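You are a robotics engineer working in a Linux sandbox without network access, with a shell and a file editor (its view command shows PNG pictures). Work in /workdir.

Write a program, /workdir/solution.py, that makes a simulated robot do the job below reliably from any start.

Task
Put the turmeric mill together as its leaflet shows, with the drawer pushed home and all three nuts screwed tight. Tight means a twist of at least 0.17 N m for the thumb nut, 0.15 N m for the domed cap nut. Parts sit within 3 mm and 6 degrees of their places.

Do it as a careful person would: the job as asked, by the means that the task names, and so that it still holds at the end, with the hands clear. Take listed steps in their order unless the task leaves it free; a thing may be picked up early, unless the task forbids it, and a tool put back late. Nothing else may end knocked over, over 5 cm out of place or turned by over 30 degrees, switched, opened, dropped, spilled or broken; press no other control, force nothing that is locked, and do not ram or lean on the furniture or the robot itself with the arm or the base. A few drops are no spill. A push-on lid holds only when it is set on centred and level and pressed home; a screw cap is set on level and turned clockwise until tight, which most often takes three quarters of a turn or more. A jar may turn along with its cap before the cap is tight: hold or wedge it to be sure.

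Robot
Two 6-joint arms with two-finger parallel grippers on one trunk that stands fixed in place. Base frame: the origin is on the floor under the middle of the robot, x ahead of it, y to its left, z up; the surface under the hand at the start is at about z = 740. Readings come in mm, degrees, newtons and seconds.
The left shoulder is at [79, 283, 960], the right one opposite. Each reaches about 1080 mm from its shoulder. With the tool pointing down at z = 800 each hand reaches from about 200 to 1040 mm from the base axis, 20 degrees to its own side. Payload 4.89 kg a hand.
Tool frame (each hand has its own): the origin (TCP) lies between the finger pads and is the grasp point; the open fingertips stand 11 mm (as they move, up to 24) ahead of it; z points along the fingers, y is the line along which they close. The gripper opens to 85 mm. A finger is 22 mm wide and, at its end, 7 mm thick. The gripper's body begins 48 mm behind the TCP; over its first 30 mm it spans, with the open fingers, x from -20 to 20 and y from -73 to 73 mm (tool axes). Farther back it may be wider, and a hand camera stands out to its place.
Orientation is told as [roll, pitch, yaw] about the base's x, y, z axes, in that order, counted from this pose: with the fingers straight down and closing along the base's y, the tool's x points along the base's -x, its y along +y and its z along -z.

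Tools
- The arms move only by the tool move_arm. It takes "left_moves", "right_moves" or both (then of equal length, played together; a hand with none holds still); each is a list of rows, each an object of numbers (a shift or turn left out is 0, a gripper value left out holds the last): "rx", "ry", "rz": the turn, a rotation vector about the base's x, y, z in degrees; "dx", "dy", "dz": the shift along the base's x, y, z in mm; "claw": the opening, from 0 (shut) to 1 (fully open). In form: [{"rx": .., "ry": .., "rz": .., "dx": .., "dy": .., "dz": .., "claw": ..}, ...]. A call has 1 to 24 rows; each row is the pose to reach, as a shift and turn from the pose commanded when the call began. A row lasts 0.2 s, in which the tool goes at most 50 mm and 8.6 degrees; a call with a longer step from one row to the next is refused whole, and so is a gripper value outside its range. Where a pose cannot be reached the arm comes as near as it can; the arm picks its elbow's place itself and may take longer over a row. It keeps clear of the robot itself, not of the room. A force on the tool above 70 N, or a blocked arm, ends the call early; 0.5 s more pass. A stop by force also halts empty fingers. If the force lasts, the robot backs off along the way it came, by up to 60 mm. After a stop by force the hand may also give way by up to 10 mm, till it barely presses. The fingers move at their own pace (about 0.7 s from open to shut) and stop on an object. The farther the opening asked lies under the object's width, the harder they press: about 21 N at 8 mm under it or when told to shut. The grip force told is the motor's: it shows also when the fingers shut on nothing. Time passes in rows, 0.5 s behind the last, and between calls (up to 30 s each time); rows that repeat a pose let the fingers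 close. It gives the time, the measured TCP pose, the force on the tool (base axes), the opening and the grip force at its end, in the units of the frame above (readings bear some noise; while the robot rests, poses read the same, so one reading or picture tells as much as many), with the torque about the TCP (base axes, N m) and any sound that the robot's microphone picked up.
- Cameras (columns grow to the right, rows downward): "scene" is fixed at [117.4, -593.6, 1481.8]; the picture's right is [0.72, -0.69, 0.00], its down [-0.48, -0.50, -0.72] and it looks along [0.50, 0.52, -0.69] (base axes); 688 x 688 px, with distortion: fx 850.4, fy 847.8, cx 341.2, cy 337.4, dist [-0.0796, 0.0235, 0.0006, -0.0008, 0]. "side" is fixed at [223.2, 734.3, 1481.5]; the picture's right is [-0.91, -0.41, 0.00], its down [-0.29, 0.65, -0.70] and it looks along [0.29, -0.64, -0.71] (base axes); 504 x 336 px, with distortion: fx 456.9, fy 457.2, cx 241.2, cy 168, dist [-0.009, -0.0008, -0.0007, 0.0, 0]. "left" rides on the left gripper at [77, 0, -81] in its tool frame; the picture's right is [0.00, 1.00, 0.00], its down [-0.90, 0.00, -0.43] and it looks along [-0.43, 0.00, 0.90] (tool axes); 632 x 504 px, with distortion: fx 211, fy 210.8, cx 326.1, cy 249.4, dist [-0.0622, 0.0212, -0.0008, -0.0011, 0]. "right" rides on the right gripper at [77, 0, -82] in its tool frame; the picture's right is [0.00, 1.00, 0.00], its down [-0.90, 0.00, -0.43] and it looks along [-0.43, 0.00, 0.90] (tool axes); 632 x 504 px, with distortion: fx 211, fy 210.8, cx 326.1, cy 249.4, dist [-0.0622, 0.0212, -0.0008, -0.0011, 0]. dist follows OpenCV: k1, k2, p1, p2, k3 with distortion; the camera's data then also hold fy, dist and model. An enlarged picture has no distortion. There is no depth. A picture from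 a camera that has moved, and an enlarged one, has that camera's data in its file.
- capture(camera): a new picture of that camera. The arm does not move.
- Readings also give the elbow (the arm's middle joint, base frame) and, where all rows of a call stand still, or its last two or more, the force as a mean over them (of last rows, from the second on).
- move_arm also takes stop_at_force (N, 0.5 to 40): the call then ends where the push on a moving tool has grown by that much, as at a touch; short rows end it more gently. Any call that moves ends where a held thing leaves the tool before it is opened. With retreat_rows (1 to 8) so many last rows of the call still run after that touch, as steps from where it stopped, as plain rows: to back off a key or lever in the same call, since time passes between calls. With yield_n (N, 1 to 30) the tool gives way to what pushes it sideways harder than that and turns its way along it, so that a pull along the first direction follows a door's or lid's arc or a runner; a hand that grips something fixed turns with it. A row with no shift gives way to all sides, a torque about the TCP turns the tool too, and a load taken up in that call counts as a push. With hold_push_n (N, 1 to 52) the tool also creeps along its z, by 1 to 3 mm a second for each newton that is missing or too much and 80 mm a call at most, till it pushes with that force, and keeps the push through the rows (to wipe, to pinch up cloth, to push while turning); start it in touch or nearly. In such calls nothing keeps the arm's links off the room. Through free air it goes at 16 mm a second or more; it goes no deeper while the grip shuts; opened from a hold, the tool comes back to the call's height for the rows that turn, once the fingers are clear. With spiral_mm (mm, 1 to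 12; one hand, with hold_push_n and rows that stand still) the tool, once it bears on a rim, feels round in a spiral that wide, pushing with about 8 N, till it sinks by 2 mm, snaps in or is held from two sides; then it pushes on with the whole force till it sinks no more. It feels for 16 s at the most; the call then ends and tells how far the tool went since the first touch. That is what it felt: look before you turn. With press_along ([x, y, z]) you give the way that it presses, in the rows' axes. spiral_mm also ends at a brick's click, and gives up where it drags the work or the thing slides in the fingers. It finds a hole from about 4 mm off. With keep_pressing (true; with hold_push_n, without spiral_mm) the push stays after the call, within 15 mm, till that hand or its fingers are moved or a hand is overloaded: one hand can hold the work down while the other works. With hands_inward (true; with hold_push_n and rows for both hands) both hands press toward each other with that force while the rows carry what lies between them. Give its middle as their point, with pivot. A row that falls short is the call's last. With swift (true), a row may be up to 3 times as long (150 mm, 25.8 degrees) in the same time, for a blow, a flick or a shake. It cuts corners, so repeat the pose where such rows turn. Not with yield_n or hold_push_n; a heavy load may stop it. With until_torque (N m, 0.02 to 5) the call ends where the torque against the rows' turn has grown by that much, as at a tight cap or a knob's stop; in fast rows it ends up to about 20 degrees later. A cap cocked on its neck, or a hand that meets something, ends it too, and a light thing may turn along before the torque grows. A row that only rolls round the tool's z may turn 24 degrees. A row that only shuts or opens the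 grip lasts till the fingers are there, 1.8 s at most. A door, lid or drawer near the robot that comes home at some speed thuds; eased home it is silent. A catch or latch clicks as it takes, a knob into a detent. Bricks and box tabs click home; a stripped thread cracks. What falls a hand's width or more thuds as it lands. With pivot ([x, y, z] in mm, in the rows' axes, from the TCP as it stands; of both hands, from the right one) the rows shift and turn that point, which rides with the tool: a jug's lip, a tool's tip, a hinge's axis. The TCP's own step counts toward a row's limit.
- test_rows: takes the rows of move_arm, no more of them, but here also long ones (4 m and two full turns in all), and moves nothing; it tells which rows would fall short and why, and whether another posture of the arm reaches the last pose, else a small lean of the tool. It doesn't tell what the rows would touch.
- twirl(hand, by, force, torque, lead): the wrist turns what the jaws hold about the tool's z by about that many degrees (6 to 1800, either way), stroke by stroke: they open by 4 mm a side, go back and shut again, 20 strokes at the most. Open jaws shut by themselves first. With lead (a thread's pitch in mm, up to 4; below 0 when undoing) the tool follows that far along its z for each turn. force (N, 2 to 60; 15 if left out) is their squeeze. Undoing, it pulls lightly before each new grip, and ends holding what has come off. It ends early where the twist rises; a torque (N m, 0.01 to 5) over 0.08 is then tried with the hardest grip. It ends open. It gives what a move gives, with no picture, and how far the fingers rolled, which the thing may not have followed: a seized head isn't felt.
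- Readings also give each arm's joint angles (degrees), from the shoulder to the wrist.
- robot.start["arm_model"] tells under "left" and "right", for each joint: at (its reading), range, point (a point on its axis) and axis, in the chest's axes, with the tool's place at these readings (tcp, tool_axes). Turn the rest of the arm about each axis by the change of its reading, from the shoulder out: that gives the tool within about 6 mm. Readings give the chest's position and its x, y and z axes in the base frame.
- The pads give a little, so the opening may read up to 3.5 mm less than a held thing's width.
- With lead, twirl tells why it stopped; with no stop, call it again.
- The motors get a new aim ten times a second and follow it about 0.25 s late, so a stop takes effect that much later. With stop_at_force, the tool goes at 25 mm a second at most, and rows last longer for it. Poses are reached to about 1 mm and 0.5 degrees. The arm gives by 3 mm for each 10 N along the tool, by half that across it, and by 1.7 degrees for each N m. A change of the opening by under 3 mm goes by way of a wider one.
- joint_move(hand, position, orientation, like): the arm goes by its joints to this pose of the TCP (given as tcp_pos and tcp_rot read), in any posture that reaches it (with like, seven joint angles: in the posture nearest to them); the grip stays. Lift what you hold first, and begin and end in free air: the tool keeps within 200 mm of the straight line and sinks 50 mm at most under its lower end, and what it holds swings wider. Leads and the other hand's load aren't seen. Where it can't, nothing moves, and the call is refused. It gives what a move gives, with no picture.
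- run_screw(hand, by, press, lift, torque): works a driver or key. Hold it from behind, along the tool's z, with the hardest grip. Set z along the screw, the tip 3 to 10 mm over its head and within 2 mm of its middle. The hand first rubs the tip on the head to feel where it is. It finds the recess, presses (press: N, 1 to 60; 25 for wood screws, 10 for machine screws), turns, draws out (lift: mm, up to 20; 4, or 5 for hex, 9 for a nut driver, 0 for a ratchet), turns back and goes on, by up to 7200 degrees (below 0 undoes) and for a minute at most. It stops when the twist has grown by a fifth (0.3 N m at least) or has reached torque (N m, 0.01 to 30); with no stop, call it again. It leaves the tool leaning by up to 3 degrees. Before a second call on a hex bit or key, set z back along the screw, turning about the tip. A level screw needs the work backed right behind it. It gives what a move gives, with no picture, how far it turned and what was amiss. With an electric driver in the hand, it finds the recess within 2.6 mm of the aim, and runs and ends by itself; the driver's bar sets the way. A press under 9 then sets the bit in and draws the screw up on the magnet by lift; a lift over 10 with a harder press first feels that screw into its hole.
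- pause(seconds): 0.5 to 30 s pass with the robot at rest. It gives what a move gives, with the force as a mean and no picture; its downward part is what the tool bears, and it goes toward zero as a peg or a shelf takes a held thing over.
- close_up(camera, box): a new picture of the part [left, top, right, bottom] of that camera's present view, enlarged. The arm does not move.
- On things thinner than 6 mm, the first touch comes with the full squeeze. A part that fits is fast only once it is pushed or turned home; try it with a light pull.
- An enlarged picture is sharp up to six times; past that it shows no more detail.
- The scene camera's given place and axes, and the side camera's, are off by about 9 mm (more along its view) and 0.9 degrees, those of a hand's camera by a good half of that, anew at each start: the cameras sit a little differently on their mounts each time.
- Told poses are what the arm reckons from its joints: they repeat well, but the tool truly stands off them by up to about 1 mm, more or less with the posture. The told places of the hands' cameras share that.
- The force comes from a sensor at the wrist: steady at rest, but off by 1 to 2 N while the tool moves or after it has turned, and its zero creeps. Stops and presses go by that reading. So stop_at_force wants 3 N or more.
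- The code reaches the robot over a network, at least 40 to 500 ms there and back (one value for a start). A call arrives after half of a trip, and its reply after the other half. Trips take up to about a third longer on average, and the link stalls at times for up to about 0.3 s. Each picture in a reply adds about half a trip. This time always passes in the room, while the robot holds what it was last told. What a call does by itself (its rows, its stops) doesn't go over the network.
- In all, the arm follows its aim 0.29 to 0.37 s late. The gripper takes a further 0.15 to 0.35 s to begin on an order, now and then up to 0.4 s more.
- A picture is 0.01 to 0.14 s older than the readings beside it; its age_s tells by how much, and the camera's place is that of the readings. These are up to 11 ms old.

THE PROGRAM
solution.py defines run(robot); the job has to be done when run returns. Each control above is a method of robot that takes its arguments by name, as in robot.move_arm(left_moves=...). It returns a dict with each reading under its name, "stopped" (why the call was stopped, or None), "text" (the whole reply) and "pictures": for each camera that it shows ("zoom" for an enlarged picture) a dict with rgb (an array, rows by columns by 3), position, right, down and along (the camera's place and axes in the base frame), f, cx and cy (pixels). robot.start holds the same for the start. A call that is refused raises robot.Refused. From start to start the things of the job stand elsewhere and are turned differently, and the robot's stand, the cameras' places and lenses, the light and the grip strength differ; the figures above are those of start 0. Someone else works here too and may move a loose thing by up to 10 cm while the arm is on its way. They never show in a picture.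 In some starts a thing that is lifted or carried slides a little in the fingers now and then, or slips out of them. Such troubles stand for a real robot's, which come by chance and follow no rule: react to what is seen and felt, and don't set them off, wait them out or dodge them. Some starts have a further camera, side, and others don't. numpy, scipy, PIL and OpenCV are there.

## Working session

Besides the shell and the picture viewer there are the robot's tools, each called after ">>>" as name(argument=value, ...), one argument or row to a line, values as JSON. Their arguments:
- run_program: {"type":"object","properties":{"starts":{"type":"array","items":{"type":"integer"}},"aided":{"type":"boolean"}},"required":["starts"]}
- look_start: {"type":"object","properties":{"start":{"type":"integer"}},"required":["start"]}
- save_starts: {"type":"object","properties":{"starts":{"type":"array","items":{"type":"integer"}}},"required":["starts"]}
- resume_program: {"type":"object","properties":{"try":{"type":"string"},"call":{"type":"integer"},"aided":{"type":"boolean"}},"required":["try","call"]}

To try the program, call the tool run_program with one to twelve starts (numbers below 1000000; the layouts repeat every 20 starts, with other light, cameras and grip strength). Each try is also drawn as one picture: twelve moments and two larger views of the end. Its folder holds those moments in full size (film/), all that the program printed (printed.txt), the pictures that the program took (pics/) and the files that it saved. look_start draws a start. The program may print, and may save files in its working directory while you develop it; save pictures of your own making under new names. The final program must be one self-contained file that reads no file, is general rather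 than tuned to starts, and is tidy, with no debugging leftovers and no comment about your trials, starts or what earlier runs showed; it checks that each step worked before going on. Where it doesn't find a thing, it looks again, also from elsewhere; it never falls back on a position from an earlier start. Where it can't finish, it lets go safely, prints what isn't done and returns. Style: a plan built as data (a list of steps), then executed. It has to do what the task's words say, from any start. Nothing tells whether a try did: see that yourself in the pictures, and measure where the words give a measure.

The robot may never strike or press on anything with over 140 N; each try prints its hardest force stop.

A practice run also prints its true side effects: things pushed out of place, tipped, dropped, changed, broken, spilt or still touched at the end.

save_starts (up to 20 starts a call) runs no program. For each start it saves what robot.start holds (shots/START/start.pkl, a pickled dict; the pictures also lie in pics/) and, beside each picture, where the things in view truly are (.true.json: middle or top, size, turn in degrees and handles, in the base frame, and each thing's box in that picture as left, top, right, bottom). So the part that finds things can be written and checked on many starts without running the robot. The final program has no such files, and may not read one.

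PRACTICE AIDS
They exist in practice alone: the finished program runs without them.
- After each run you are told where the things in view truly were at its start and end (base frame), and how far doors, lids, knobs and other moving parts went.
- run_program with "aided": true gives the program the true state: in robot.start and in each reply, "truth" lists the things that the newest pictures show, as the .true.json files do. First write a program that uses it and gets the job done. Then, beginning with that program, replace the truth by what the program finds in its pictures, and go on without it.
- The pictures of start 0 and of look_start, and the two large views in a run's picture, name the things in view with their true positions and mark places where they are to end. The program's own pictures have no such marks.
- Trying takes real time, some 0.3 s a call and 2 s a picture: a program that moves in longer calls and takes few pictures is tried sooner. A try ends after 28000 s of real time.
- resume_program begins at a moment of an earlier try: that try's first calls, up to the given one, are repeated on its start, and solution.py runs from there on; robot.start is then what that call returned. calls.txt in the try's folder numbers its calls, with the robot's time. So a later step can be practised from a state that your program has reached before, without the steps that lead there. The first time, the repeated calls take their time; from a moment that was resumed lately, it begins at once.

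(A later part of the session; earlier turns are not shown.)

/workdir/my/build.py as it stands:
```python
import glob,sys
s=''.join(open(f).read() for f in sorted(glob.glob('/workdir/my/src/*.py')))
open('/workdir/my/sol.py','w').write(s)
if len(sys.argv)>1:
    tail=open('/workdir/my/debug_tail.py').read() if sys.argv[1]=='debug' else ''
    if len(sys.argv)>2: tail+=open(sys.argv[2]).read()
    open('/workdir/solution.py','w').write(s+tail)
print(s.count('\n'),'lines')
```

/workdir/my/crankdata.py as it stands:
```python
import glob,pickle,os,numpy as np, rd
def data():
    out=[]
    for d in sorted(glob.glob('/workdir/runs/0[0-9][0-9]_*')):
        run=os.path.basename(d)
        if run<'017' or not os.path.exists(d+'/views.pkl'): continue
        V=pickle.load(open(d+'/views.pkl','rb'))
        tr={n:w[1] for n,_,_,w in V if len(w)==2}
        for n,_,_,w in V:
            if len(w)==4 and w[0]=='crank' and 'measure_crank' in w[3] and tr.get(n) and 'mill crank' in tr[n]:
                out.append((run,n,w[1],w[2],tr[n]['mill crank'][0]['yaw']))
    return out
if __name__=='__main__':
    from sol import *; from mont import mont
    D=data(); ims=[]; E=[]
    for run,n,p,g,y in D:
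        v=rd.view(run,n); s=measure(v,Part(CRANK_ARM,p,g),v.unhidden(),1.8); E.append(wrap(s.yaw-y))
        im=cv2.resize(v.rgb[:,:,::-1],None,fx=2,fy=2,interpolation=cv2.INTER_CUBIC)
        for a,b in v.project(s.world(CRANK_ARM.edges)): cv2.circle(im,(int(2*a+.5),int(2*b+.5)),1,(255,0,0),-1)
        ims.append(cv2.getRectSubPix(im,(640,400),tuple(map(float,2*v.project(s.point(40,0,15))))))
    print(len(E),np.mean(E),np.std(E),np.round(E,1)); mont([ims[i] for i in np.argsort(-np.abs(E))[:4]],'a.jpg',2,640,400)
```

```bash
cd /workdir/my; cat src/60_job.py
```

```text
# ---------------------------------------------------------------- putting the mill together

@dataclass(frozen=True)
class Seat:
    """Where a part goes, in the box's frame."""
    shape: Shape
    height: float          # of its foot, when it has gone in
    entry: float           # the height that its foot has to clear on the way there
    force: float = 4.0
    spot: tuple = (0.0, 0.0)
    yaws: tuple = tuple(range(0, 360, 15))
    twists: tuple = (0.0,)    # small turns to try if it doesn't go in
    blind: bool = False    # whether the part, in the hand, hides the box from the camera


@dataclass(frozen=True)
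class Thread:
    """How a nut is run down."""
    seat: Seat
    height: float          # of its foot, when it is tight
    torque: float          # the least that counts as tight, N m
    stroke: float          # the turn that there is room for
    step: float            # the turn that adds a little to the twist, once the nut is down
    press: float = 0.0     # how far the hand bears down in a stroke, which keeps a loose shaft from turning along


DRAWER_FLOOR, DRAWER_LIFT = 12.0, 17.0
DRAWER_START, DRAWER_IN, DRAWER_HOME = -136.0, -62.0, -31.0
KNOB_REACH = 56.0 + 11.0      # from the drawer's middle to the TCP of shut fingers on its knob
COLLAR_FOOT = 149.0
NUT_OPENING = 33.0
SEATED_TORQUE, GOAL_TORQUE, TORQUE_NOISE = 0.09, 0.25, 0.02
MOST_TURNS = 20
SEARCH_OFFSETS = [np.zeros(3)] + [radius * heading(angle) for radius, count in ((1.1, 6), (2.2, 8))
                                  for angle in np.arange(count) * 360 / count]


class Job(Bench):
    """The steps of the leaflet."""

    def __init__(self, robot):
        super().__init__(robot)
        self.seated = {}

    def sight(self, arm, blind=False):
        """Measures the held part and the box from over the box."""
        pose = replace(arm.aim, place=arm.read('tcp_pos'))
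        part, held = arm.hold.part, arm.hold.part_at(pose)
        view = arm.look_at(np.vstack([self.box.world(BOX.edges)[:, :3], held.world(held.shape.solid)]))
        seen = measure(view, held, view.unhidden(), 2.4)
        if seen.clarity < 0.35 or gap(seen.place, held.place) > min(1.6 + 0.5 * part.slides, 2.6):
            part.slides += 1
            raise Trouble(f'the {part.shape.name} has slid in the fingers')
        arm.hold = replace(Hold.of(seen, pose), part=part, pitch=arm.hold.pitch)
        if not (blind or self.track_box(arm, view, [held])):
            self.look_at_box(arm, arm.aim.yaw)

    def seat_pose(self, arm, hold, seat):
        """The hand's pose, nearest to its present yaw, with the part in its seat; None if there is none in reach."""
        place = self.box.point(*seat.spot, seat.height)
        poses = [arm.unwound(hold.pose_for(place, self.box.yaw + yaw)) for yaw in seat.yaws]
        poses = [pose for pose in poses
                 if arm.reaches(pose) and arm.reaches(pose.shifted((seat.entry + 10 - seat.height) * UP))]
        return min(poses, key=lambda pose: abs(pose.yaw - arm.aim.yaw), default=None)

    def can_seat(self, seat):
        def use(arm, hold):
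            pose = self.seat_pose(arm, hold, seat)
            return IMPOSSIBLE if pose is None else min(arm.posture(pose)[0], 120) / 40
        return use

    def insert(self, arm, seat, yaw):
        """Lowers the held part into its seat, with the hand at about this yaw, and feels round if it lands high."""
        turn = yaw + arm.hold.turn - self.box.yaw

        def pose(height, offset=np.zeros(3), twist=0.0):
            return arm.unwound(arm.hold.pose_for(self.box.point(*seat.spot, height) + offset, self.box.yaw + turn + twist))

        self.travel(arm, pose(seat.entry + 10))
        self.sight(arm, seat.blind)
        self.travel(arm, pose(seat.entry + 10))
        if seat.entry > seat.height + 50:
            arm.move(pose(seat.entry - 10), step=CAREFUL, feel=seat.force) or arm.move(
                pose(seat.height + 20), step=GENTLE, feel=seat.force)
        tries = [(SEARCH_OFFSETS[0], twist) for twist in seat.twists]
        tries += [(offset, seat.twists[k % len(seat.twists)]) for k, offset in enumerate(SEARCH_OFFSETS[1:])]
        for number, (offset, twist) in enumerate(tries):
            if number:
                arm.move(arm.aim.shifted(3 * UP), pose(foot + 3, offset, twist), step=GENTLE)
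            arm.move(pose(seat.height - 2.5, offset, twist), step=CAREFUL / (2 if number else 1), feel=seat.force)
            foot = arm.hold.part_at(arm.measured()).place[2] - arm.table
            if foot < seat.height + 2.5:
                arm.hold.part.fitted, self.seated[seat] = True, arm.hold.part
                return
        raise Trouble(f'the {seat.shape.name} did not go in')

    def sits(self, arm, part, height):
        """Lifts the hand off a fitted part, and tells whether the part is seen where it should be."""
        part.place[2] = arm.table + height
        for lift in (55, 30):
            arm.move(arm.aim.shifted(lift * UP))
            view = arm.look_at(part.world(np.vstack([part.shape.solid, part.shape.surround])))
            seen = measure(view, part, view.unhidden(), 2.4)
            if seen.clarity > 0.4 and gap(seen.place, part.place) < 2.5:
                return True
        return False

    def unfit(self, part):
        part.fitted = False
        self.seated = {seat: other for seat, other in self.seated.items() if other is not part}

    def leave(self, arm, height):
        """Lets go of a part in its seat. If it then doesn't sit right, the hand takes it again."""
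        pose, hold = arm.aim, arm.hold
        if self.sits(arm, self.let_go(arm), height):
            return
        self.unfit(hold.part)
        arm.move(pose, step=GENTLE, feel=4)
        if abs(arm.shut() - hold.part.shape.grip.width) < 4:
            arm.hold = hold
        else:
            hold.part.lose(pose.place)
        raise Trouble(f'the {hold.part.shape.name} does not sit right')

    def fit(self, seat):
        parts, use = self.loose(seat.shape), self.can_seat(seat)
        if seat.blind:
            self.find_lost()
            grasp = self.best_grasp(parts[0], use)
            self.look_at_box(grasp.arm if grasp else self.arms[0], 0)
        arm = self.fetch(parts, use)
        self.insert(arm, seat, self.seat_pose(arm, arm.hold, seat).yaw)
        self.leave(arm, seat.height)

    # The drawer

    def drawer_path(self, turn):
        """Points that the drawer and the hand pass on their way in, with the hand turned so from the drawer."""
        points = []
        for y in np.linspace(DRAWER_START, DRAWER_IN, 8):
            drawer = Part(DRAWER, self.box.point(0, y, DRAWER_LIFT), self.box.yaw)
            pose = Pose(drawer.point(*DRAWER.grip.spot), drawer.yaw + turn)
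            points += [moved(hand_points(FULL_OPEN), pose.tool, pose.place),
                       drawer.world(DRAWER.solid * [1, 1, 0] - DRAWER_LIFT * UP)]
        return np.vstack(points)

    def clear_way(self):
        """Moves aside what lies before the drawer's opening."""
        path = np.vstack([self.drawer_path(turn) for turn in DRAWER.grip.turns])
        self.keep_free = path[path[:, 2] < TABLE + 60]
        self.find_lost()
        for part in self.loose():
            if part.shape is not DRAWER and clearance(path, part.world(part.shape.solid)) < 8:
                self.set_down(self.fetch([part], any_use))

    def insert_drawer(self):
        def pose(hold, y, z):
            return hold.pose_for(self.box.point(0, y, z), self.box.yaw)

        def use(arm, hold):
            if all(arm.reaches(pose(hold, y, z)) for y, z in ((0, 120), (DRAWER_START, 120), (DRAWER_START, 0))):
                return min(rooms[round(-hold.turn) % 360], GOOD_ROOM)
            return IMPOSSIBLE

        self.clear_way()
        rooms = {turn: clearance(self.drawer_path(turn), self.clutter) for turn in DRAWER.grip.turns}
        arm = self.fetch(self.loose(DRAWER), use)
        self.travel(arm, pose(arm.hold, 0, 120))
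        self.sight(arm)
        self.travel(arm, pose(arm.hold, DRAWER_START, 70))
        if arm.move(arm.unwound(pose(arm.hold, DRAWER_START, DRAWER_LIFT)), step=GENTLE, feel=5):
            raise Trouble('something lies before the box')
        start = arm.aim
        if arm.move(arm.unwound(pose(arm.hold, DRAWER_IN, DRAWER_LIFT)), step=4, feel=5):
            arm.move(start, step=GENTLE)
            raise Trouble('the drawer caught on the box')
        arm.move(arm.unwound(pose(arm.hold, DRAWER_IN, DRAWER_FLOOR - 1)), step=1.5, feel=3)
        self.let_go(arm).fitted, self.keep_free = True, np.zeros((0, 3))
        arm.move(arm.aim.shifted(LOOK_HEIGHT * UP))

    def push_drawer(self):
        """Pushes on the knob with shut fingers, and checks by where they stopped that the drawer is home."""
        def pose(y, z, turn):
            return Pose(self.box.point(0, y - KNOB_REACH, z), self.box.yaw + turn)

        drawer = next(part for part in self.parts if part.shape is DRAWER)
        options = [(arm, turn) for arm in self.arms for turn in DRAWER.grip.turns
                   if arm.reaches(pose(DRAWER_IN - 15, 110, turn))]
        arm, turn = min(options, key=lambda option: (option[0].parked, abs(wrap(
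            self.box.yaw + option[1] - option[0].aim.yaw))))
        self.travel(arm, pose(DRAWER_IN - 15, 110, turn), 0)
        start = arm.unwound(pose(DRAWER_IN - 15, 48, turn))
        if arm.move(start, step=GENTLE, feel=5):
            raise Trouble('something lies before the drawer')
        arm.move(arm.unwound(pose(DRAWER_HOME + 4, 48, turn)), step=3, feel=6)
        stop = arm.read('tcp_pos')
        arm.move(start)
        self.look_at_box(arm, arm.aim.yaw)
        depth = self.box.local(stop)[1] + KNOB_REACH
        drawer.place = self.box.point(0, min(depth, DRAWER_HOME), DRAWER_FLOOR)
        if depth < DRAWER_HOME - 2.5:
            raise Trouble(f'the drawer stands {DRAWER_HOME - depth:.0f} mm out')

    # The nuts

    def stroke(self, arm, thread):
        """The hand's pose on a tight nut at the start of a stroke, and how far it can turn from there."""
        place = self.box.point(*thread.seat.spot, thread.height + thread.seat.shape.grip.spot[2] - 1 + thread.press / 2)
        inward = bearing(self.box.place - place) if any(thread.seat.spot) else arm.posture(Pose(place, 0))[1]
        pose = arm.unwound(Pose(place, inward))
        twist = arm.posture(pose)[2]
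        before, after = (min(thread.stroke / 2, WRIST_TWIST - 1 - way * twist) for way in (1, -1))
        return replace(pose, yaw=pose.yaw + before), before + after

    def can_screw(self, thread):
        def use(arm, hold):
            pose, stroke = self.stroke(arm, thread)
            return stroke / 10 if stroke > 45 and arm.reaches(pose.shifted(30 * UP)) else IMPOSSIBLE
        return use

    def reach_nut(self, thread, back=0.0):
        """Sets open fingers round the nut on its thread, this far past the start of a stroke. Gives the arm."""
        use = self.can_screw(thread)
        arm = max((arm for arm in self.arms if not arm.busy), key=lambda arm: use(arm, None) - arm.parked)
        nut = self.seated[thread.seat]
        if arm.parked:
            self.look_at_box(arm, 0)
        pose = self.stroke(arm, thread)[0]
        pose = Pose(at_height(nut.place, pose.place[2]), pose.yaw - back)
        self.travel(arm, pose.shifted(50 * UP), NUT_OPENING)
        if arm.move(pose, step=GENTLE, feel=5):
            raise Trouble(f'the fingers did not get round the {nut.shape.name}')
        return arm

    def tighten(self, thread):
        """Puts a nut on and runs it down stroke by stroke, till the wrist feels the twist that counts as tight."""
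        if thread.seat in self.seated:
            arm = self.reach_nut(thread)
        else:
            arm = self.fetch(self.loose(thread.seat.shape), self.can_screw(thread))
            self.insert(arm, thread.seat, self.stroke(arm, thread)[0].yaw)
            arm.hold.part.place = arm.hold.part_at(arm.aim).place
        nut, (start, stroke) = self.seated[thread.seat], self.stroke(arm, thread)
        start = replace(start, place=at_height(nut.place, start.place[2]))
        end = Pose(start.place - thread.press * UP, start.yaw - stroke)
        arm.roll(end.at(arm.aim.place[2] - thread.press), 0 if arm.hold else NUT_OPENING)
        arm.open(NUT_OPENING)
        drift = arm.twist(3)    # the sensor's zero drifts as the wrist turns
        arm.roll(start, NUT_OPENING)
        drift -= arm.twist(3)
        for _ in range(int(MOST_TURNS * 360 / stroke)):
            down = arm.roll(end, 0, torque=SEATED_TORQUE + max(drift, 0))
            if abs(arm.opening - nut.shape.grip.width) > 2.5:
                raise Trouble(f'the {nut.shape.name} is not between the fingers')
            arm.roll(start, NUT_OPENING)
            if down:
                if self.wrench(arm, thread, end, drift) > thread.torque + TORQUE_NOISE:
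                    break
                arm.roll(start, NUT_OPENING)
        else:
            raise Trouble(f'the {nut.shape.name} did not come tight')
        if not self.sits(arm, nut, thread.height):
            raise Trouble(f'the {nut.shape.name} is not all the way down')

    @staticmethod
    def wrench(arm, thread, end, drift):
        """Turns a nut on in small steps, till it is well tight or the fingers slip. Gives the greatest twist."""
        start, zero, twists = arm.aim, arm.twist(3), [0.0]
        for turned in np.arange(thread.step, start.yaw - end.yaw, thread.step):
            arm.roll(replace(end, yaw=start.yaw - turned), 0)
            zero += drift * thread.step / (start.yaw - end.yaw)
            twists.append(arm.twist() - zero)
            slipped = max(twists) > max(thread.torque + TORQUE_NOISE, twists[-1] + 0.07)
            if max(twists) > GOAL_TORQUE or slipped or (turned > 45 and max(twists) < 0.05):
                break
        arm.open(NUT_OPENING)
        return float(max(twists - np.linspace(0, arm.twist(3) - zero, len(twists))))

    # The crank

    def knob_pose(self, crank):
        """The pose in which a hand holds the crank's knob from the side."""
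        pose = Pose(crank.point(KNOB_X, 0, KNOB.grip.spot[2]), crank.yaw + 180, 60)
        return pose.shifted(-14 * pose.tool[:, 2])

    def turn_shaft(self, arm):
        """Turns the shaft by its top till its hexagon about suits a crank that points to a side. Gives the angle left."""
        for _ in range(5):
            collar = Part(COLLAR, at_height(self.box.place, arm.table + COLLAR_FOOT))
            pose = arm.unwound(Pose(collar.place + 80 * UP, arm.posture(Pose(collar.place, 0))[1]))
            self.travel(arm, pose, NUT_OPENING)
            hexagon = find_hexagon(arm.look_at(collar.world(COLLAR.solid)), collar)
            if hexagon is None:
                self.look_at_box(arm, pose.yaw)
                continue
            miss = wrap(hexagon.yaw - 90, 60)
            if abs(miss) < 8:
                return miss
            pose = replace(pose, place=hexagon.place + 37 * UP)
            if arm.move(pose, step=GENTLE, feel=5) or not 3 < arm.shut() < 8:
                raise Trouble('the fingers did not get round the top of the shaft')
            arm.roll(replace(pose, yaw=pose.yaw - miss), 0, 8)
            arm.open(NUT_OPENING)
        raise Trouble('the shaft is not turned to suit the crank')

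    def fit_crank(self, seat, thread):
        """Sets the crank on the shaft. It would tip by itself, so the other hand holds its knob till the nut is on."""
        def toward_helper(arm, miss=0.0):
            return replace(seat, yaws=(miss - 90 * arm.side - self.box.yaw,))

        def crank_use(worker):
            knob = self.knob_pose(Part(CRANK, self.box.point(0, 0, seat.height), -90 * worker.side))

            def use(arm, hold):
                if arm is not worker or abs(wrap(hold.turn)) > 90 or not self.other(arm).reaches(knob):
                    return IMPOSSIBLE
                return self.can_seat(toward_helper(arm))(arm, hold) + self.can_screw(thread)(arm, hold)
            return use

        def nut_use(worker):
            def use(arm, hold):
                own_side = arm.side * (hold.part.place[1] - self.box.place[1]) > -30
                return 0.0 if arm is worker and own_side else IMPOSSIBLE
            return use

        def fitness(arm):
            able = crank_use(arm)(arm, Hold(crank, -np.array(CRANK.grip.spot), 0, 0))
            return able + 30 * self.handy(crank, crank_use(arm)) + 20 * self.handy(nut, nut_use(arm))

        self.find_lost()
        (crank,), (nut,) = self.loose(CRANK), self.loose(CAP_NUT)
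        if nut.shape.tilt:
            self.set_down(self.fetch([nut], any_use))
        arm = max(self.arms, key=fitness)
        if not self.handy(nut, nut_use(arm)):
            self.set_down(self.fetch([nut], any_use), nut_use(arm))
        miss = self.turn_shaft(arm)
        self.fetch([crank], crank_use(arm))
        self.insert(arm, seat, self.seat_pose(arm, arm.hold, toward_helper(arm, miss)).yaw)
        self.hand_over(arm)

    def hand_over(self, arm):
        helper = self.other(arm)
        crank = arm.hold.part_at(arm.measured())
        pose = helper.unwound(self.knob_pose(crank))
        arm.busy = True
        try:
            self.travel(helper, pose.shifted(-120 * pose.tool[:, 2]), KNOB.grip.opening)
        finally:
            arm.busy, helper.busy = False, True
        try:
            helper.move(pose.shifted(-50 * pose.tool[:, 2]))
            if helper.move(pose, step=GENTLE, feel=6) or abs(helper.shut() - KNOB.grip.width) > 3:
                raise Trouble('the other hand did not get hold of the knob')
            self.leave(arm, crank.place[2] - arm.table)
        except Trouble:
            self.release_knob()
            raise

    def fasten_crank(self, seat, thread):
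        """Screws the cap nut on. If it has got beyond the one free hand, the crank comes off again to free the other."""
        if seat not in self.seated:
            self.fit_crank(seat, thread)
        try:
            self.tighten(thread)
        except Missing:
            self.take_crank_off(self.seated[seat])
            raise

    def take_crank_off(self, crank):
        arm = min(self.arms, key=lambda arm: arm.busy)
        if arm.hold:
            self.set_down(arm)
        pose = arm.unwound(Pose(crank.point(*CRANK.grip.spot), crank.yaw))
        self.travel(arm, pose.shifted(55 * UP), CRANK.grip.opening)
        if arm.move(pose, step=GENTLE, feel=5) or abs(arm.shut() - CRANK.grip.width) > 3:
            raise Trouble('the fingers did not get round the crank')
        self.unfit(crank)
        arm.hold = Hold.of(crank, pose)
        self.release_knob()
        self.set_down(arm)

    def release_knob(self):
        for arm in self.arms:
            if arm.busy:
                arm.open(KNOB.grip.opening)
                arm.move(arm.aim.shifted(-120 * arm.aim.tool[:, 2]))
                arm.busy = False
                self.park(arm)

    def measure_crank(self, arm, crank):
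        """Looks down on the fitted crank and notes which way it points."""
        poses = [arm.unwound(Pose(self.box.point(0, 0, 290), crank.yaw + turn)) for turn in (90, -90, 120, -120, 180, 0)]
        pose = min([pose for pose in poses if arm.reaches(pose)][:2], key=lambda pose: abs(pose.yaw - arm.aim.yaw))
        self.travel(arm, pose, FULL_OPEN)
        view = arm.look_at(crank.world(disc(CRANK.radius, 20, step=30)))
        mask = view.unhidden()
        guess = next(peaks(view, CRANK_ARM, crank.place[:2] - 2, crank.place[:2] + 2, 1.0, mask, crank.place[2], 1), crank)
        seen = measure(view, Part(CRANK_ARM, crank.place, guess.yaw), mask, 1.8)
        if seen.score < 0.3 or gap(seen.place, crank.place) > 4:
            raise Trouble('the crank does not sit right')
        crank.yaw = seen.yaw

    def point_crank(self, seat, thread):
        """Swings the crank, which turns freely with the shaft and the tight nut, to where the leaflet shows it."""
        self.release_knob()
        crank, arm = self.seated[seat], min(self.arms, key=lambda arm: arm.parked)
        for _ in range(6):
            self.measure_crank(arm, crank)
            miss = wrap(crank.yaw - self.box.yaw)
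            if abs(miss) < 1.5:
                return
            stroke = self.stroke(arm, thread)[1]
            swing = float(np.clip(miss, -stroke, stroke))
            arm = self.reach_nut(thread, (stroke - swing) / 2)
            arm.roll(replace(arm.aim, yaw=arm.aim.yaw - swing), 0, max(abs(swing) / 20, 4.0))
            arm.open(NUT_OPENING)
            crank.yaw -= swing
        raise Trouble('the crank does not point the right way')

    # After trouble, and at the end

    def recover(self):
        """Puts down what a hand has in it and lifts the hands off the work, but for one that holds the knob."""
        for arm in self.arms:
            if arm.hold:
                self.unfit(arm.hold.part)
                self.set_down(arm)
            elif not (arm.busy or arm.parked):
                arm.open(min(arm.opening + 10, FULL_OPEN))
                arm.move(arm.aim.at(max(arm.aim.place[2], TABLE + 240)))

    def clear_hands(self):
        self.recover()
        self.release_knob()
        for arm in self.arms:
            if not arm.parked:
                self.park(arm)
```

```bash
cd /workdir/my; cat src/30_vision.py src/70_plan.py
```

```text
# ---------------------------------------------------------------- seeing

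TALLEST = 270.0


def ramp(value, zero, one):
    return np.clip((value - zero) / (one - zero), 0, 1)


def sample(image, pixels, smooth=cv2.INTER_LINEAR):
    pixels = pixels.astype(np.float32)
    return cv2.remap(image, pixels[..., 0], pixels[..., 1], smooth)


def robust(errors, scale):
    """Errors reshaped so that a least-squares fit pays little heed to the large ones."""
    return np.sign(errors) * scale * np.sqrt(np.log1p((errors / scale) ** 2))


class View:
    """A picture from a hand's camera, with the tool's pose when it was taken."""

    def __init__(self, picture, tcp, opening, mount):
        self.rgb = picture['rgb']
        self.focal, self.middle = picture['f'], np.array([picture['cx'], picture['cy']])
        axes = np.column_stack([picture['right'], picture['down'], picture['along']])
        self.tool = Rotation.from_matrix(axes).as_matrix() @ CAMERA_AXES.T
        self.tcp, self.opening, self.mount = np.array(tcp, float), opening, mount

    def camera(self, mount=None):
        mount = self.mount if mount is None else mount
        turn = Rotation.from_rotvec(mount[3:6], degrees=True).as_matrix()
        return self.tcp + self.tool @ (CAMERA_PLACE + mount[:3]), self.tool @ CAMERA_AXES @ turn

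    def project(self, points, mount=None):
        eye, axes = self.camera(mount)
        seen = (points[..., :3] - eye) @ axes
        return seen[..., :2] / np.maximum(seen[..., 2:], 5.0) * self.focal + self.middle

    def scale(self, point):
        """Pixels to a millimetre at this point."""
        eye, axes = self.camera()
        return self.focal / max((point[:3] - eye) @ axes[:, 2], 5.0)

    def ground(self):
        """The stretch of table in the picture, as its lowest and highest x and y."""
        eye, axes = self.camera()
        rows, columns = self.rgb.shape[:2]
        corners = np.array([(0, 0), (columns, 0), (0, rows), (columns, rows)])
        rays = np.column_stack([(corners - self.middle) / self.focal, np.ones(4)]) @ axes.T
        spots = eye + rays * ((eye[2] - TABLE) / np.maximum(-rays[:, 2:], 0.6))
        return spots[:, :2].min(0), spots[:, :2].max(0)

    def cover(self, blocks, grow=0):
        """A mask of the pixels that these convex blocks take up."""
        mask = np.zeros(self.rgb.shape[:2], np.uint8)
        for block in blocks:
            pixels = np.clip(self.project(block), -1e4, 1e4).astype(np.int32)
            cv2.fillConvexPoly(mask, cv2.convexHull(pixels), 1)
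        return cv2.dilate(mask, np.ones((2 * grow + 1,) * 2, np.uint8))

    def unhidden(self, parts=()):
        """1 where neither a finger nor one of these parts is in the way, else 0."""
        blocks = [moved(block, self.tool, self.tcp) for block in gripper_blocks(self.opening)]
        blocks += [part.world(np.vstack([block, block * [1, 1, 0]])) for part in parts for block in part.shape.blocks]
        mask = 1 - self.cover(blocks, 3).astype(np.float32)
        mask[:4] = mask[-4:] = mask[:, :4] = mask[:, -4:] = 0
        return mask

    @cached_property
    def tones(self):
        """Brightness and two colour differences, weighted so that shadows make weak edges."""
        red, green, blue = cv2.split(cv2.GaussianBlur(np.sqrt(self.rgb.astype(np.float32) / 255), (0, 0), 0.8))
        return cv2.merge([(red + green + blue) * 0.58, (red - green) * 1.8, (green - blue) * 1.8])

    @cached_property
    def paints(self):
        """How much each pixel has of each paint, judged against the colour of the table's wood."""
        red, green, blue = cv2.split(np.log(cv2.GaussianBlur(self.rgb.astype(np.float32), (0, 0), 1.0) + 8))
        redness, warmth = red - green, green - blue
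        wood = (warmth > 0.25) & (warmth < 0.75) & (redness > 0.03) & (redness < 0.8 * warmth)
        if wood.mean() < 0.01:
            wood[:] = True
        redness = redness - float(np.median(redness[wood]))
        warmth = warmth / max(float(np.median(warmth[wood])), 0.25)
        light = green - float(np.median(green[wood]))
        brown = ramp(redness + 0.35 * (1 - warmth), 0.07, 0.14) * ramp(warmth, 0.25, 0.4)
        return {
            'grey': ramp(warmth, 0.72, 0.52) * ramp(light, -0.75, -0.45),
            'black': ramp(warmth, 0.8, 0.6) * ramp(light, -0.25, -0.5),
            'dark': ramp(warmth, 1.15, 0.9) * ramp(light, -0.15, -0.4),
            'brass': ramp(warmth, 1.3, 1.7),
            'brown': brown,
            'glare': ramp(np.minimum(red, blue), 5.3, 5.45),
            'wood': ramp(warmth, 0.58, 0.72) * ramp(warmth, 1.5, 1.3) * ramp(light, -0.9, -0.6) * (1 - brown),
        }

    def edge_profiles(self, samples, reach, mount=None):
        """Each sample's pixel and normal, and the strength of an edge at each offset along that normal."""
        pixels = self.project(samples, mount)
        along = self.project(samples[:, :3] + 0.1 * samples[:, 3:], mount) - pixels
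        along /= np.linalg.norm(along, axis=1, keepdims=True) + 1e-9
        normals = along[:, ::-1] * [-1, 1]
        offsets = np.arange(-np.ceil(reach) - 1, np.ceil(reach) + 1.1, 0.5)
        across = pixels[:, None] + normals[:, None] * offsets[:, None]
        tones = np.mean([sample(self.tones, across + along[:, None] * k, cv2.INTER_CUBIC) for k in range(-2, 3)], 0)
        return pixels, normals, offsets[1:-1], np.linalg.norm(tones[:, 2:] - tones[:, :-2], axis=2)

    def find_edges(self, samples, reach, mask, mount=None):
        """The clearest edge within reach of each sample: pixels, normals, and weights (0 where none shows)."""
        pixels, normals, offsets, strength = self.edge_profiles(samples, reach, mount)
        left, peak, right = strength[:, :-2], strength[:, 1:-1], strength[:, 2:]
        merit = peak * (peak >= left) * (peak >= right) * np.exp(-(offsets[1:-1] / reach) ** 2)
        pick = np.arange(len(samples)), merit.argmax(1)
        bend = np.minimum(left[pick] - 2 * peak[pick] + right[pick], -1e-9)
        shift = offsets[1:-1][pick[1]] + 0.25 * (left[pick] - right[pick]) / bend * (merit[pick] > 0)
        weight = ramp(peak[pick], 0.008, 0.035) * (merit[pick] > 0) * sample(mask, pixels[None])[0]
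        return pixels + normals * shift[:, None], normals, weight

    def edge_errors(self, samples, edges, mount=None):
        pixels, normals, weight = edges
        return ((self.project(samples, mount) - pixels) * normals).sum(1) * weight


def sweep(view, shape, edges, low, high, cell, yaws, mask, base):
    """How well the shape fits the picture at each cell between low and high: its best score and yaw there."""
    pad = int(shape.radius / cell) + 3
    columns, rows = ((high - low) / cell).astype(int) + 1
    xs, ys = low[0] + cell * np.arange(-pad, columns + pad), low[1] + cell * np.arange(-pad, rows + pad)
    blur = max(0.4 * cell * view.scale(at_height((low + high) / 2, base)), 0.3)
    layers = cv2.GaussianBlur(np.dstack([view.tones, view.paints[shape.paint]]), (0, 0), blur)
    stride = 3 if cell > 2 else 1
    edges, painted = edges[::stride], shape.painted[::stride]

    @cache
    def level(z):
        pixels = view.project(np.dstack(np.broadcast_arrays(xs[None], ys[:, None], base + z)))
        flat, seen = sample(layers, pixels), cv2.erode(sample(mask, pixels), np.ones((3, 3), np.uint8))
        gx, gy = (cv2.Sobel(flat[..., :3], cv2.CV_32F, i, 1 - i) / 8 for i in (1, 0))
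        straight, slanted = (gy * gy - gx * gx).sum(2), (-2 * gx * gy).sum(2)
        weight = seen / (np.hypot(straight, slanted) + 0.02 ** 2)
        return straight * weight, slanted * weight, flat[..., 3] * seen

    @cache
    def votes(z, direction):
        if direction is None:
            return level(z)[2] * (0.35 / len(painted))
        cosine, sine, _ = heading(2 * direction) * 0.65 / len(edges)
        return level(z)[0] * float(cosine) + level(z)[1] * float(sine)

    scores = np.zeros((len(yaws), rows, columns), np.float32)
    points = np.vstack([edges[:, :3], painted])
    directions = np.degrees(np.arctan2(edges[:, 4], edges[:, 3]))
    for total, yaw in zip(scores, yaws):
        spots = np.round((points @ spin(yaw).T)[:, :2] / cell).astype(int) + pad
        kinds = list(np.round((directions + yaw) / 15) * 15 % 180) + [None] * len(painted)
        for (column, row), z, kind in zip(spots, points[:, 2], kinds):
            total += votes(z, kind)[row:row + rows, column:column + columns]
    return scores.max(0), np.asarray(yaws, float)[scores.argmax(0)]


def fit_pose(view, samples_at, guess, spread, mask, reaches=(1.5, 0.8)):
    """Adjusts the numbers in guess till the edge samples that they give lie on the picture's edges."""
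    values = np.array(guess, float)
    scale = view.scale(samples_at(values).mean(0))
    for reach in reaches:
        reach = max(reach * scale, 1.5)
        edges = view.find_edges(samples_at(values), reach, mask)
        values = least_squares(lambda v: np.r_[robust(view.edge_errors(samples_at(v), edges), reach / 4),
                                               (v - guess) / spread], values, max_nfev=12).x
    return values


def support(view, samples, mask):
    """The share of the samples that lie on an edge, and the share that is in view."""
    slack = max(0.6 * view.scale(samples.mean(0)), 1.0)
    pixels, _, offsets, strength = view.edge_profiles(samples, 3 * slack)
    near = strength[:, np.abs(offsets) <= slack].max(1)
    seen = sample(mask, pixels[None])[0]
    clear = ramp(near, 0.01, 0.04) * ramp(near / (strength.max(1) + 1e-6), 0.3, 0.8)
    return float((clear * seen).sum() / max(seen.sum(), 1.0)), float(seen.mean())


def paint_share(view, paint, points, mask):
    pixels = view.project(points)[None]
    seen = sample(mask, pixels)
    return float((sample(view.paints[paint], pixels) * seen).sum() / max(seen.sum(), 1.0))


def measure(view, guess, mask, slack=3.0):
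    """The part as it stands in the picture, found within slack of the guess, with a score up to 1."""
    shape, z = guess.shape, guess.place[2]
    cell = max(0.6, slack / 12)
    turns = np.arange(-1.5 * slack, 1.51 * slack, 1.5 * cell) / shape.radius if shape.period else np.zeros(1)
    yaws = guess.yaw + np.degrees(turns)
    outline, low = shape.outline(guess.local(view.camera()[0])), guess.place[:2] - slack
    scores, best_yaws = sweep(view, shape, outline, low, low + 2 * slack, cell, yaws, mask, z)
    row, column = np.unravel_index(scores.argmax(), scores.shape)
    start = [*(low + cell * np.array([column, row])), best_yaws[row, column]]
    x, y, yaw = fit_pose(view, lambda v: moved(outline, spin(v[2]), [v[0], v[1], z]), start,
                         [3, 3, 3 if shape.period else 0.01], mask)
    part = Part(shape, np.array([x, y, z]), yaw)
    edges, seen = support(view, part.world(outline), mask)
    paint, glare = (paint_share(view, kind, part.world(shape.painted), mask) for kind in (shape.paint, 'glare'))
    part.clarity = edges * ramp(seen, 0.2, 0.6)
    part.score = part.clarity * (0.2 + 0.8 * ramp(paint + glare / 2, 0.1, 0.7))
    return part


def peaks(view, shape, low, high, cell, mask, base, count):
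    """Rough guesses at such a part between low and high, the likeliest first."""
    low, high = np.maximum(low, view.ground()[0]), np.minimum(high, view.ground()[1])
    if (high <= low).any():
        return
    yaws = np.arange(0, shape.period, 140 * cell / shape.radius) if shape.period else [0]
    scores, best_yaws = sweep(view, shape, shape.edges, low, high, cell, yaws, mask, base)
    for _ in range(count):
        row, column = np.unravel_index(scores.argmax(), scores.shape)
        if scores[row, column] > 0.2:
            place = at_height(low + cell * np.array([column, row]), base)
            yield Part(shape, place, best_yaws[row, column], float(scores[row, column]))
        cv2.circle(scores, (int(column), int(row)), int(15 / cell), 0, -1)


def find_part(views, shape, others, base, near=np.zeros(2), reach=2000.0):
    """The best match for such a part on the table, apart from the others, or None."""
    masks = [view.unhidden(others) for view in views]
    taken = cKDTree(np.vstack([part.world(part.shape.solid)[:, :2] for part in others] + [(1e4, 0)]))
    guesses = [guess for view, mask in zip(views, masks) for guess in
               peaks(view, shape, near[:2] - reach, near[:2] + reach, 2.5 if shape.period else 1.3, mask, base, 4)]
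    found, tried = [], []
    for guess in sorted(guesses, key=lambda guess: -guess.score):
        if len(tried) == 6 or any(gap(guess.place, old.place) < 4 and abs(wrap(guess.yaw - old.yaw)) < 9
                                  for old in tried):
            continue
        tried.append(guess)
        sights = []
        for view, mask in zip(views, masks):
            if sample(mask, view.project(guess.world(shape.edges))[None]).mean() > 0.6:
                part = measure(view, guess, mask, 4.0)
                around = paint_share(view, 'wood', part.world(shape.surround), mask)
                part.score *= 0.1 + 0.9 * ramp(around, 0.45, 0.8)
                sights.append(part)
        if sights:
            part = max(sights, key=lambda sight: sight.score)
            overlap = np.mean(taken.query(part.world(shape.solid)[:, :2])[0] < 3)
            part.score = (part.score + np.mean([sight.score for sight in sights])) / 2 * ramp(overlap, 0.6, 0.3)
            found.append(part)
    best = max(found, key=lambda part: part.score, default=None)
    return best if best and best.score > shape.match else None


def find_strays(view, shape, others, base):
    """Spots with the part's paint on them and bare table round them, the clearest first."""
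    cell, (low, high) = 2.0, view.ground()
    xs, ys = (np.arange(a, b, cell) for a, b in zip(low, high))
    pixels = view.project(np.dstack(np.broadcast_arrays(xs[None], ys[:, None], base + 10)))
    seen = sample(view.unhidden(others), pixels)
    paint, odd = sample(view.paints[shape.paint], pixels) * seen, (1 - sample(view.paints['wood'], pixels)) * seen
    wide = 2 * int(min(shape.rests[0].radius, 45) * 1.5 / cell) + 9
    scores = cv2.blur(paint, (7, 7)) * ramp(cv2.blur(odd, (wide, wide)), 0.7, 0.4)
    while scores.max() > 0.15:
        row, column = np.unravel_index(scores.argmax(), scores.shape)
        yield np.array([xs[column], ys[row], base])
        cv2.circle(scores, (int(column), int(row)), int(30 / cell), 0, -1)


def evidence(view, part, mask):
    """How much of the part's edges the picture shows, less how much of them it doesn't."""
    shape, eye = part.shape, part.local(view.camera()[0])
    samples = part.world(shape.round.outline(eye, 0) if shape.round and not shape.tilt else shape.outline(eye))
    slack, strengths = max(0.5 * view.scale(samples.mean(0)), 1.0), []
    for ways in (samples[:, 3:], np.cross(samples[:, 3:], UP)):
        pixels, _, offsets, strength = view.edge_profiles(np.hstack([samples[:, :3], ways]), slack)
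        strengths.append(strength[:, np.abs(offsets) <= slack].max(1) ** 2)
    along, across = strengths
    return float(((along - across) / (along + across + 0.015 ** 2) - 0.5) @ sample(mask, pixels[None])[0])


def find_resting(view, shape, near, others):
    """The part near this spot, in whichever way of resting explains most of a picture from straight above, or None."""
    mask, found = view.unhidden(others), []
    for rest in shape.rests:
        low, high = near[:2] - rest.radius - 5, near[:2] + rest.radius + 5
        for guess in peaks(view, rest, low, high, 1.0, mask, near[2], 1):
            turns = (0, 90, 180, 270) if rest.tilt % 180 else (0,)
            found += [measure(view, replace(guess, yaw=guess.yaw + turn), mask) for turn in turns]
    found = [part for part in found if part.score > part.shape.match]
    return max(found, key=lambda part: 50 * part.clarity + evidence(view, part, mask), default=None)


def find_hexagon(view, collar):
    """The foot and yaw of the shaft's hexagon, from its near flats and the shoulder that shows in the collar, or None."""
    def rim(values):
        return arc(6, z, *values[:2], toward - 90, toward + 90, 0.6)

    def flats(values):
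        bearings = toward + np.arange(-75, 76, 5.0)
        return np.array([[*(at_height(values, z) + heading(way) * 3.78 / heading(off)[0]), *heading(way - off + 90)]
                         for way, off in zip(bearings, wrap(bearings - values[2] - 30, 60))])

    mask = view.unhidden()
    collar = measure(view, collar, mask)
    toward, z = bearing(view.camera()[0] - collar.place), collar.place[2] + 14
    middle = fit_pose(view, rim, collar.place[:2], 2, mask, (1.2, 0.8, 0.4))
    fits = [fit_pose(view, lambda v: np.vstack([flats(v), rim(v)]), [*middle, yaw], [1, 1, 60], mask, (0.5, 0.3, 0.3))
            for yaw in range(0, 60, 15)]
    best = max(fits, key=lambda values: view.edge_profiles(flats(values), 1)[3][:, 2].mean())
    if collar.clarity > 0.4 and support(view, rim(best), mask)[0] > 0.6:
        return Part(SHAFT, at_height(best, z), best[2])
    return None


def find_box(view, near=np.zeros(2), reach=2000.0):
    """The box in a picture whose camera may sit a little off its told place, or None."""
    mask = view.unhidden()
    for guess in peaks(view, BOX, near[:2] - reach, near[:2] + reach, 4.0, mask, TABLE, 1):
        pose = fit_pose(view, lambda v: moved(BOX.edges, spin(v[3]), v[:3]), [*guess.place, guess.yaw],
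                        [20, 20, 20, 10], mask, (8, 4, 2, 1))
        box = Part(BOX, pose[:3], pose[3])
        edges, seen = support(view, box.world(BOX.edges), mask)
        box.score = edges * seen * paint_share(view, 'brown', box.world(BOX.painted), mask)
        if box.score > 0.3:
            return box
    return None


def calibrate(box_views, boxes, finger_view):
    """The camera's mount and the box, fitted to the edges of the box and of the open fingers."""
    def box_edges(values):
        return moved(BOX.edges, spin(values[9]), values[6:9])

    def errors(values):
        pairs = [(view, box_edges(values), found) for view, found in zip(box_views, edges)]
        pairs += [(finger_view, pads, pad_edges)] if pad_edges else []
        misses = [robust(view.edge_errors(samples, found, values[:6]), softness) for view, samples, found in pairs]
        return np.concatenate(misses + [values[:3] / 10, values[3:6] / 0.7, [(values[8] - TABLE) / 2]])

    pads = moved(PAD_EDGES, finger_view.tool, finger_view.tcp)
    yaws = [boxes[0].yaw + wrap(box.yaw - boxes[0].yaw, 90) for box in boxes]
    edges = [view.find_edges(moved(BOX.edges, spin(yaw), box.place), 3, view.unhidden())
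             for view, box, yaw in zip(box_views, boxes, yaws)]
    pad_edges, softness = None, 5.0
    values = least_squares(errors, np.r_[np.zeros(6), boxes[0].place[:2], TABLE, yaws[0]]).x
    for reach in (14, 7, 3, 2):
        edges = [view.find_edges(box_edges(values), 3, view.unhidden(), values[:6]) for view in box_views]
        pad_edges = finger_view.find_edges(pads, reach, np.ones(finger_view.rgb.shape[:2], np.float32), values[:6])
        softness = max(reach / 8, 0.4)
        values = least_squares(errors, values).x
    return values[:6], Part(BOX, values[6:9], values[9])


def opening_contrast(view, box):
    """How much less red the box's front wall is in the middle than at its ends; it is so where the drawer goes in."""
    def redness(x0, x1):
        wall = np.vstack([line((x0, -62, z), (x1, -62, z), 2) for z in (20, 25, 30, 35)])
        red, green, _ = np.median(sample(view.rgb, view.project(box.world(wall))[None])[0], 0) + 8.0
        return np.log(red / green)

    return float(min(redness(-56, -38), redness(38, 56)) - redness(-22, 22))


def map_clutter(views, parts):
    """Points on top of whatever is neither bare table nor a part, taken to be higher the wider it is."""
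    cell = 5.0
    grid = np.dstack(np.broadcast_arrays(np.arange(150, 1150, cell)[None], np.arange(-800, 800, cell)[:, None], TABLE))
    framed, shown, wood = np.zeros((3, *grid.shape[:2]))
    for view in views:
        pixels = view.project(grid)
        clear = sample(view.unhidden(parts), pixels) > 0.99
        framed += sample(view.unhidden(), pixels) > 0.99
        shown += clear
        wood += clear * sample(view.paints['wood'], pixels)
    clutter = ((framed == 0) | (wood < 0.5 * shown)).astype(np.uint8)
    for operation, size in ((cv2.MORPH_OPEN, 2), (cv2.MORPH_CLOSE, 9), (cv2.MORPH_OPEN, 5)):
        clutter = cv2.morphologyEx(clutter, operation, np.ones((size, size), np.uint8))
    count, regions, sizes, _ = cv2.connectedComponentsWithStats(1 - clutter)
    if count > 1:
        clutter = (regions != 1 + sizes[1:, cv2.CC_STAT_AREA].argmax()).astype(np.uint8)
    grid[..., 2] += np.minimum(20 + 2.6 * cell * cv2.distanceTransform(clutter, cv2.DIST_L2, 5), TALLEST)
    return grid[::2, ::2][clutter[::2, ::2] > 0]


# ---------------------------------------------------------------- the plan

NEAR_STUD = Thread(Seat(THUMB_NUT, 88, 94, 4, (-56, -56)), 82, 0.17, 90, 4)
FAR_STUD = Thread(Seat(THUMB_NUT, 88, 94, 4, (56, 56)), 82, 0.17, 90, 4)
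SHAFT_END = Thread(Seat(CAP_NUT, 179, 186, 4), 173, 0.15, 216, 9, press=4)
SHAFT_HEX = Seat(CRANK, 163, 186, 3)

PLAN = [
    ('find the box', Job.find_box),
    ('calibrate the cameras', Job.calibrate_cameras),
    ('find the front of the box', Job.find_front),
    ('find the parts', Job.find_parts),
    ('slide the drawer in', Job.insert_drawer),
    ('push the drawer home', Job.push_drawer),
    ('set the ring burr in', Job.fit, Seat(RING, 60, 78)),
    ('stand the burr shaft in it', Job.fit, Seat(SHAFT, 60, 90)),
    ('set the hopper on its studs', Job.fit, Seat(HOPPER, 78, 186, yaws=(45, 225), twists=(0, 0.8, -0.8), blind=True)),
    ('screw the first thumb nut tight', Job.tighten, NEAR_STUD),
    ('screw the second thumb nut tight', Job.tighten, FAR_STUD),
    ('put the lid on', Job.fit, Seat(LID, 123, 186)),
    ('put the collar on', Job.fit, Seat(COLLAR, COLLAR_FOOT, 186)),
    ('put the crank on', Job.fit_crank, SHAFT_HEX, SHAFT_END),
    ('screw the cap nut tight', Job.fasten_crank, SHAFT_HEX, SHAFT_END),
    ('point the crank as the leaflet shows', Job.point_crank, SHAFT_HEX, SHAFT_END),
]
TRIES, SEARCHES = 14, 3


def attempt(job, name, action, *arguments):
    """Does one step, backing off and trying again after trouble. Tells whether it is done."""
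    troubles = []
    while len(troubles) < TRIES and sum(isinstance(trouble, Missing) for trouble in troubles) < SEARCHES:
        try:
            if troubles:
                job.recover()
            action(job, *arguments)
            return True
        except Exception as trouble:
            print(f'Could not {name}: {trouble}.')
            troubles.append(trouble)
    return False


def run(robot):
    job = Job(robot)
    done = 0
    while done < len(PLAN) and attempt(job, *PLAN[done]):
        done += 1
    attempt(job, 'take the hands clear', Job.clear_hands)
    left = [name for name, *_ in PLAN[done:]]
    print(f'Not done: {"; ".join(left)}.' if left else 'The mill is put together.')
```

```bash
cd /workdir/my; python3 build.py; python3 crankdata.py
```

```text
1972 lines
92 0.6581096529825514 1.5430076269650845 [-1.2  0.8 -1.6 -0.3  1.4 -0.6  1.4 -1.4 -2.  -1.2  1.6  1.9  0.1 -1.6
  2.2  3.  -0.5  2.   2.9 -0.3  0.8  1.  -1.6 -0.3 -1.2 -2.5  2.   2.9
  1.3  1.7  0.6  0.1  2.9 -0.2  0.   2.3 -0.9  1.6  2.6 -0.5 -1.4  0.
  0.3 -0.4  2.5 -0.3  1.6  2.5  0.9  1.6  1.9 -0.6 -2.8  2.5  2.6  1.7
  2.2 -0.9 -2.9  2.   2.2 -0.1 -0.7  0.1 -1.8  3.   0.3  0.2  3.2  3.2
 -0.8  2.1  3.1 -0.9  2.   2.6 -0.2  1.7 -0.6  2.1  0.8 -0.2  0.1  0.5
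 -0.6 -0.8  0.9  2.3  0.3  2.2  0.5  1.2]
```

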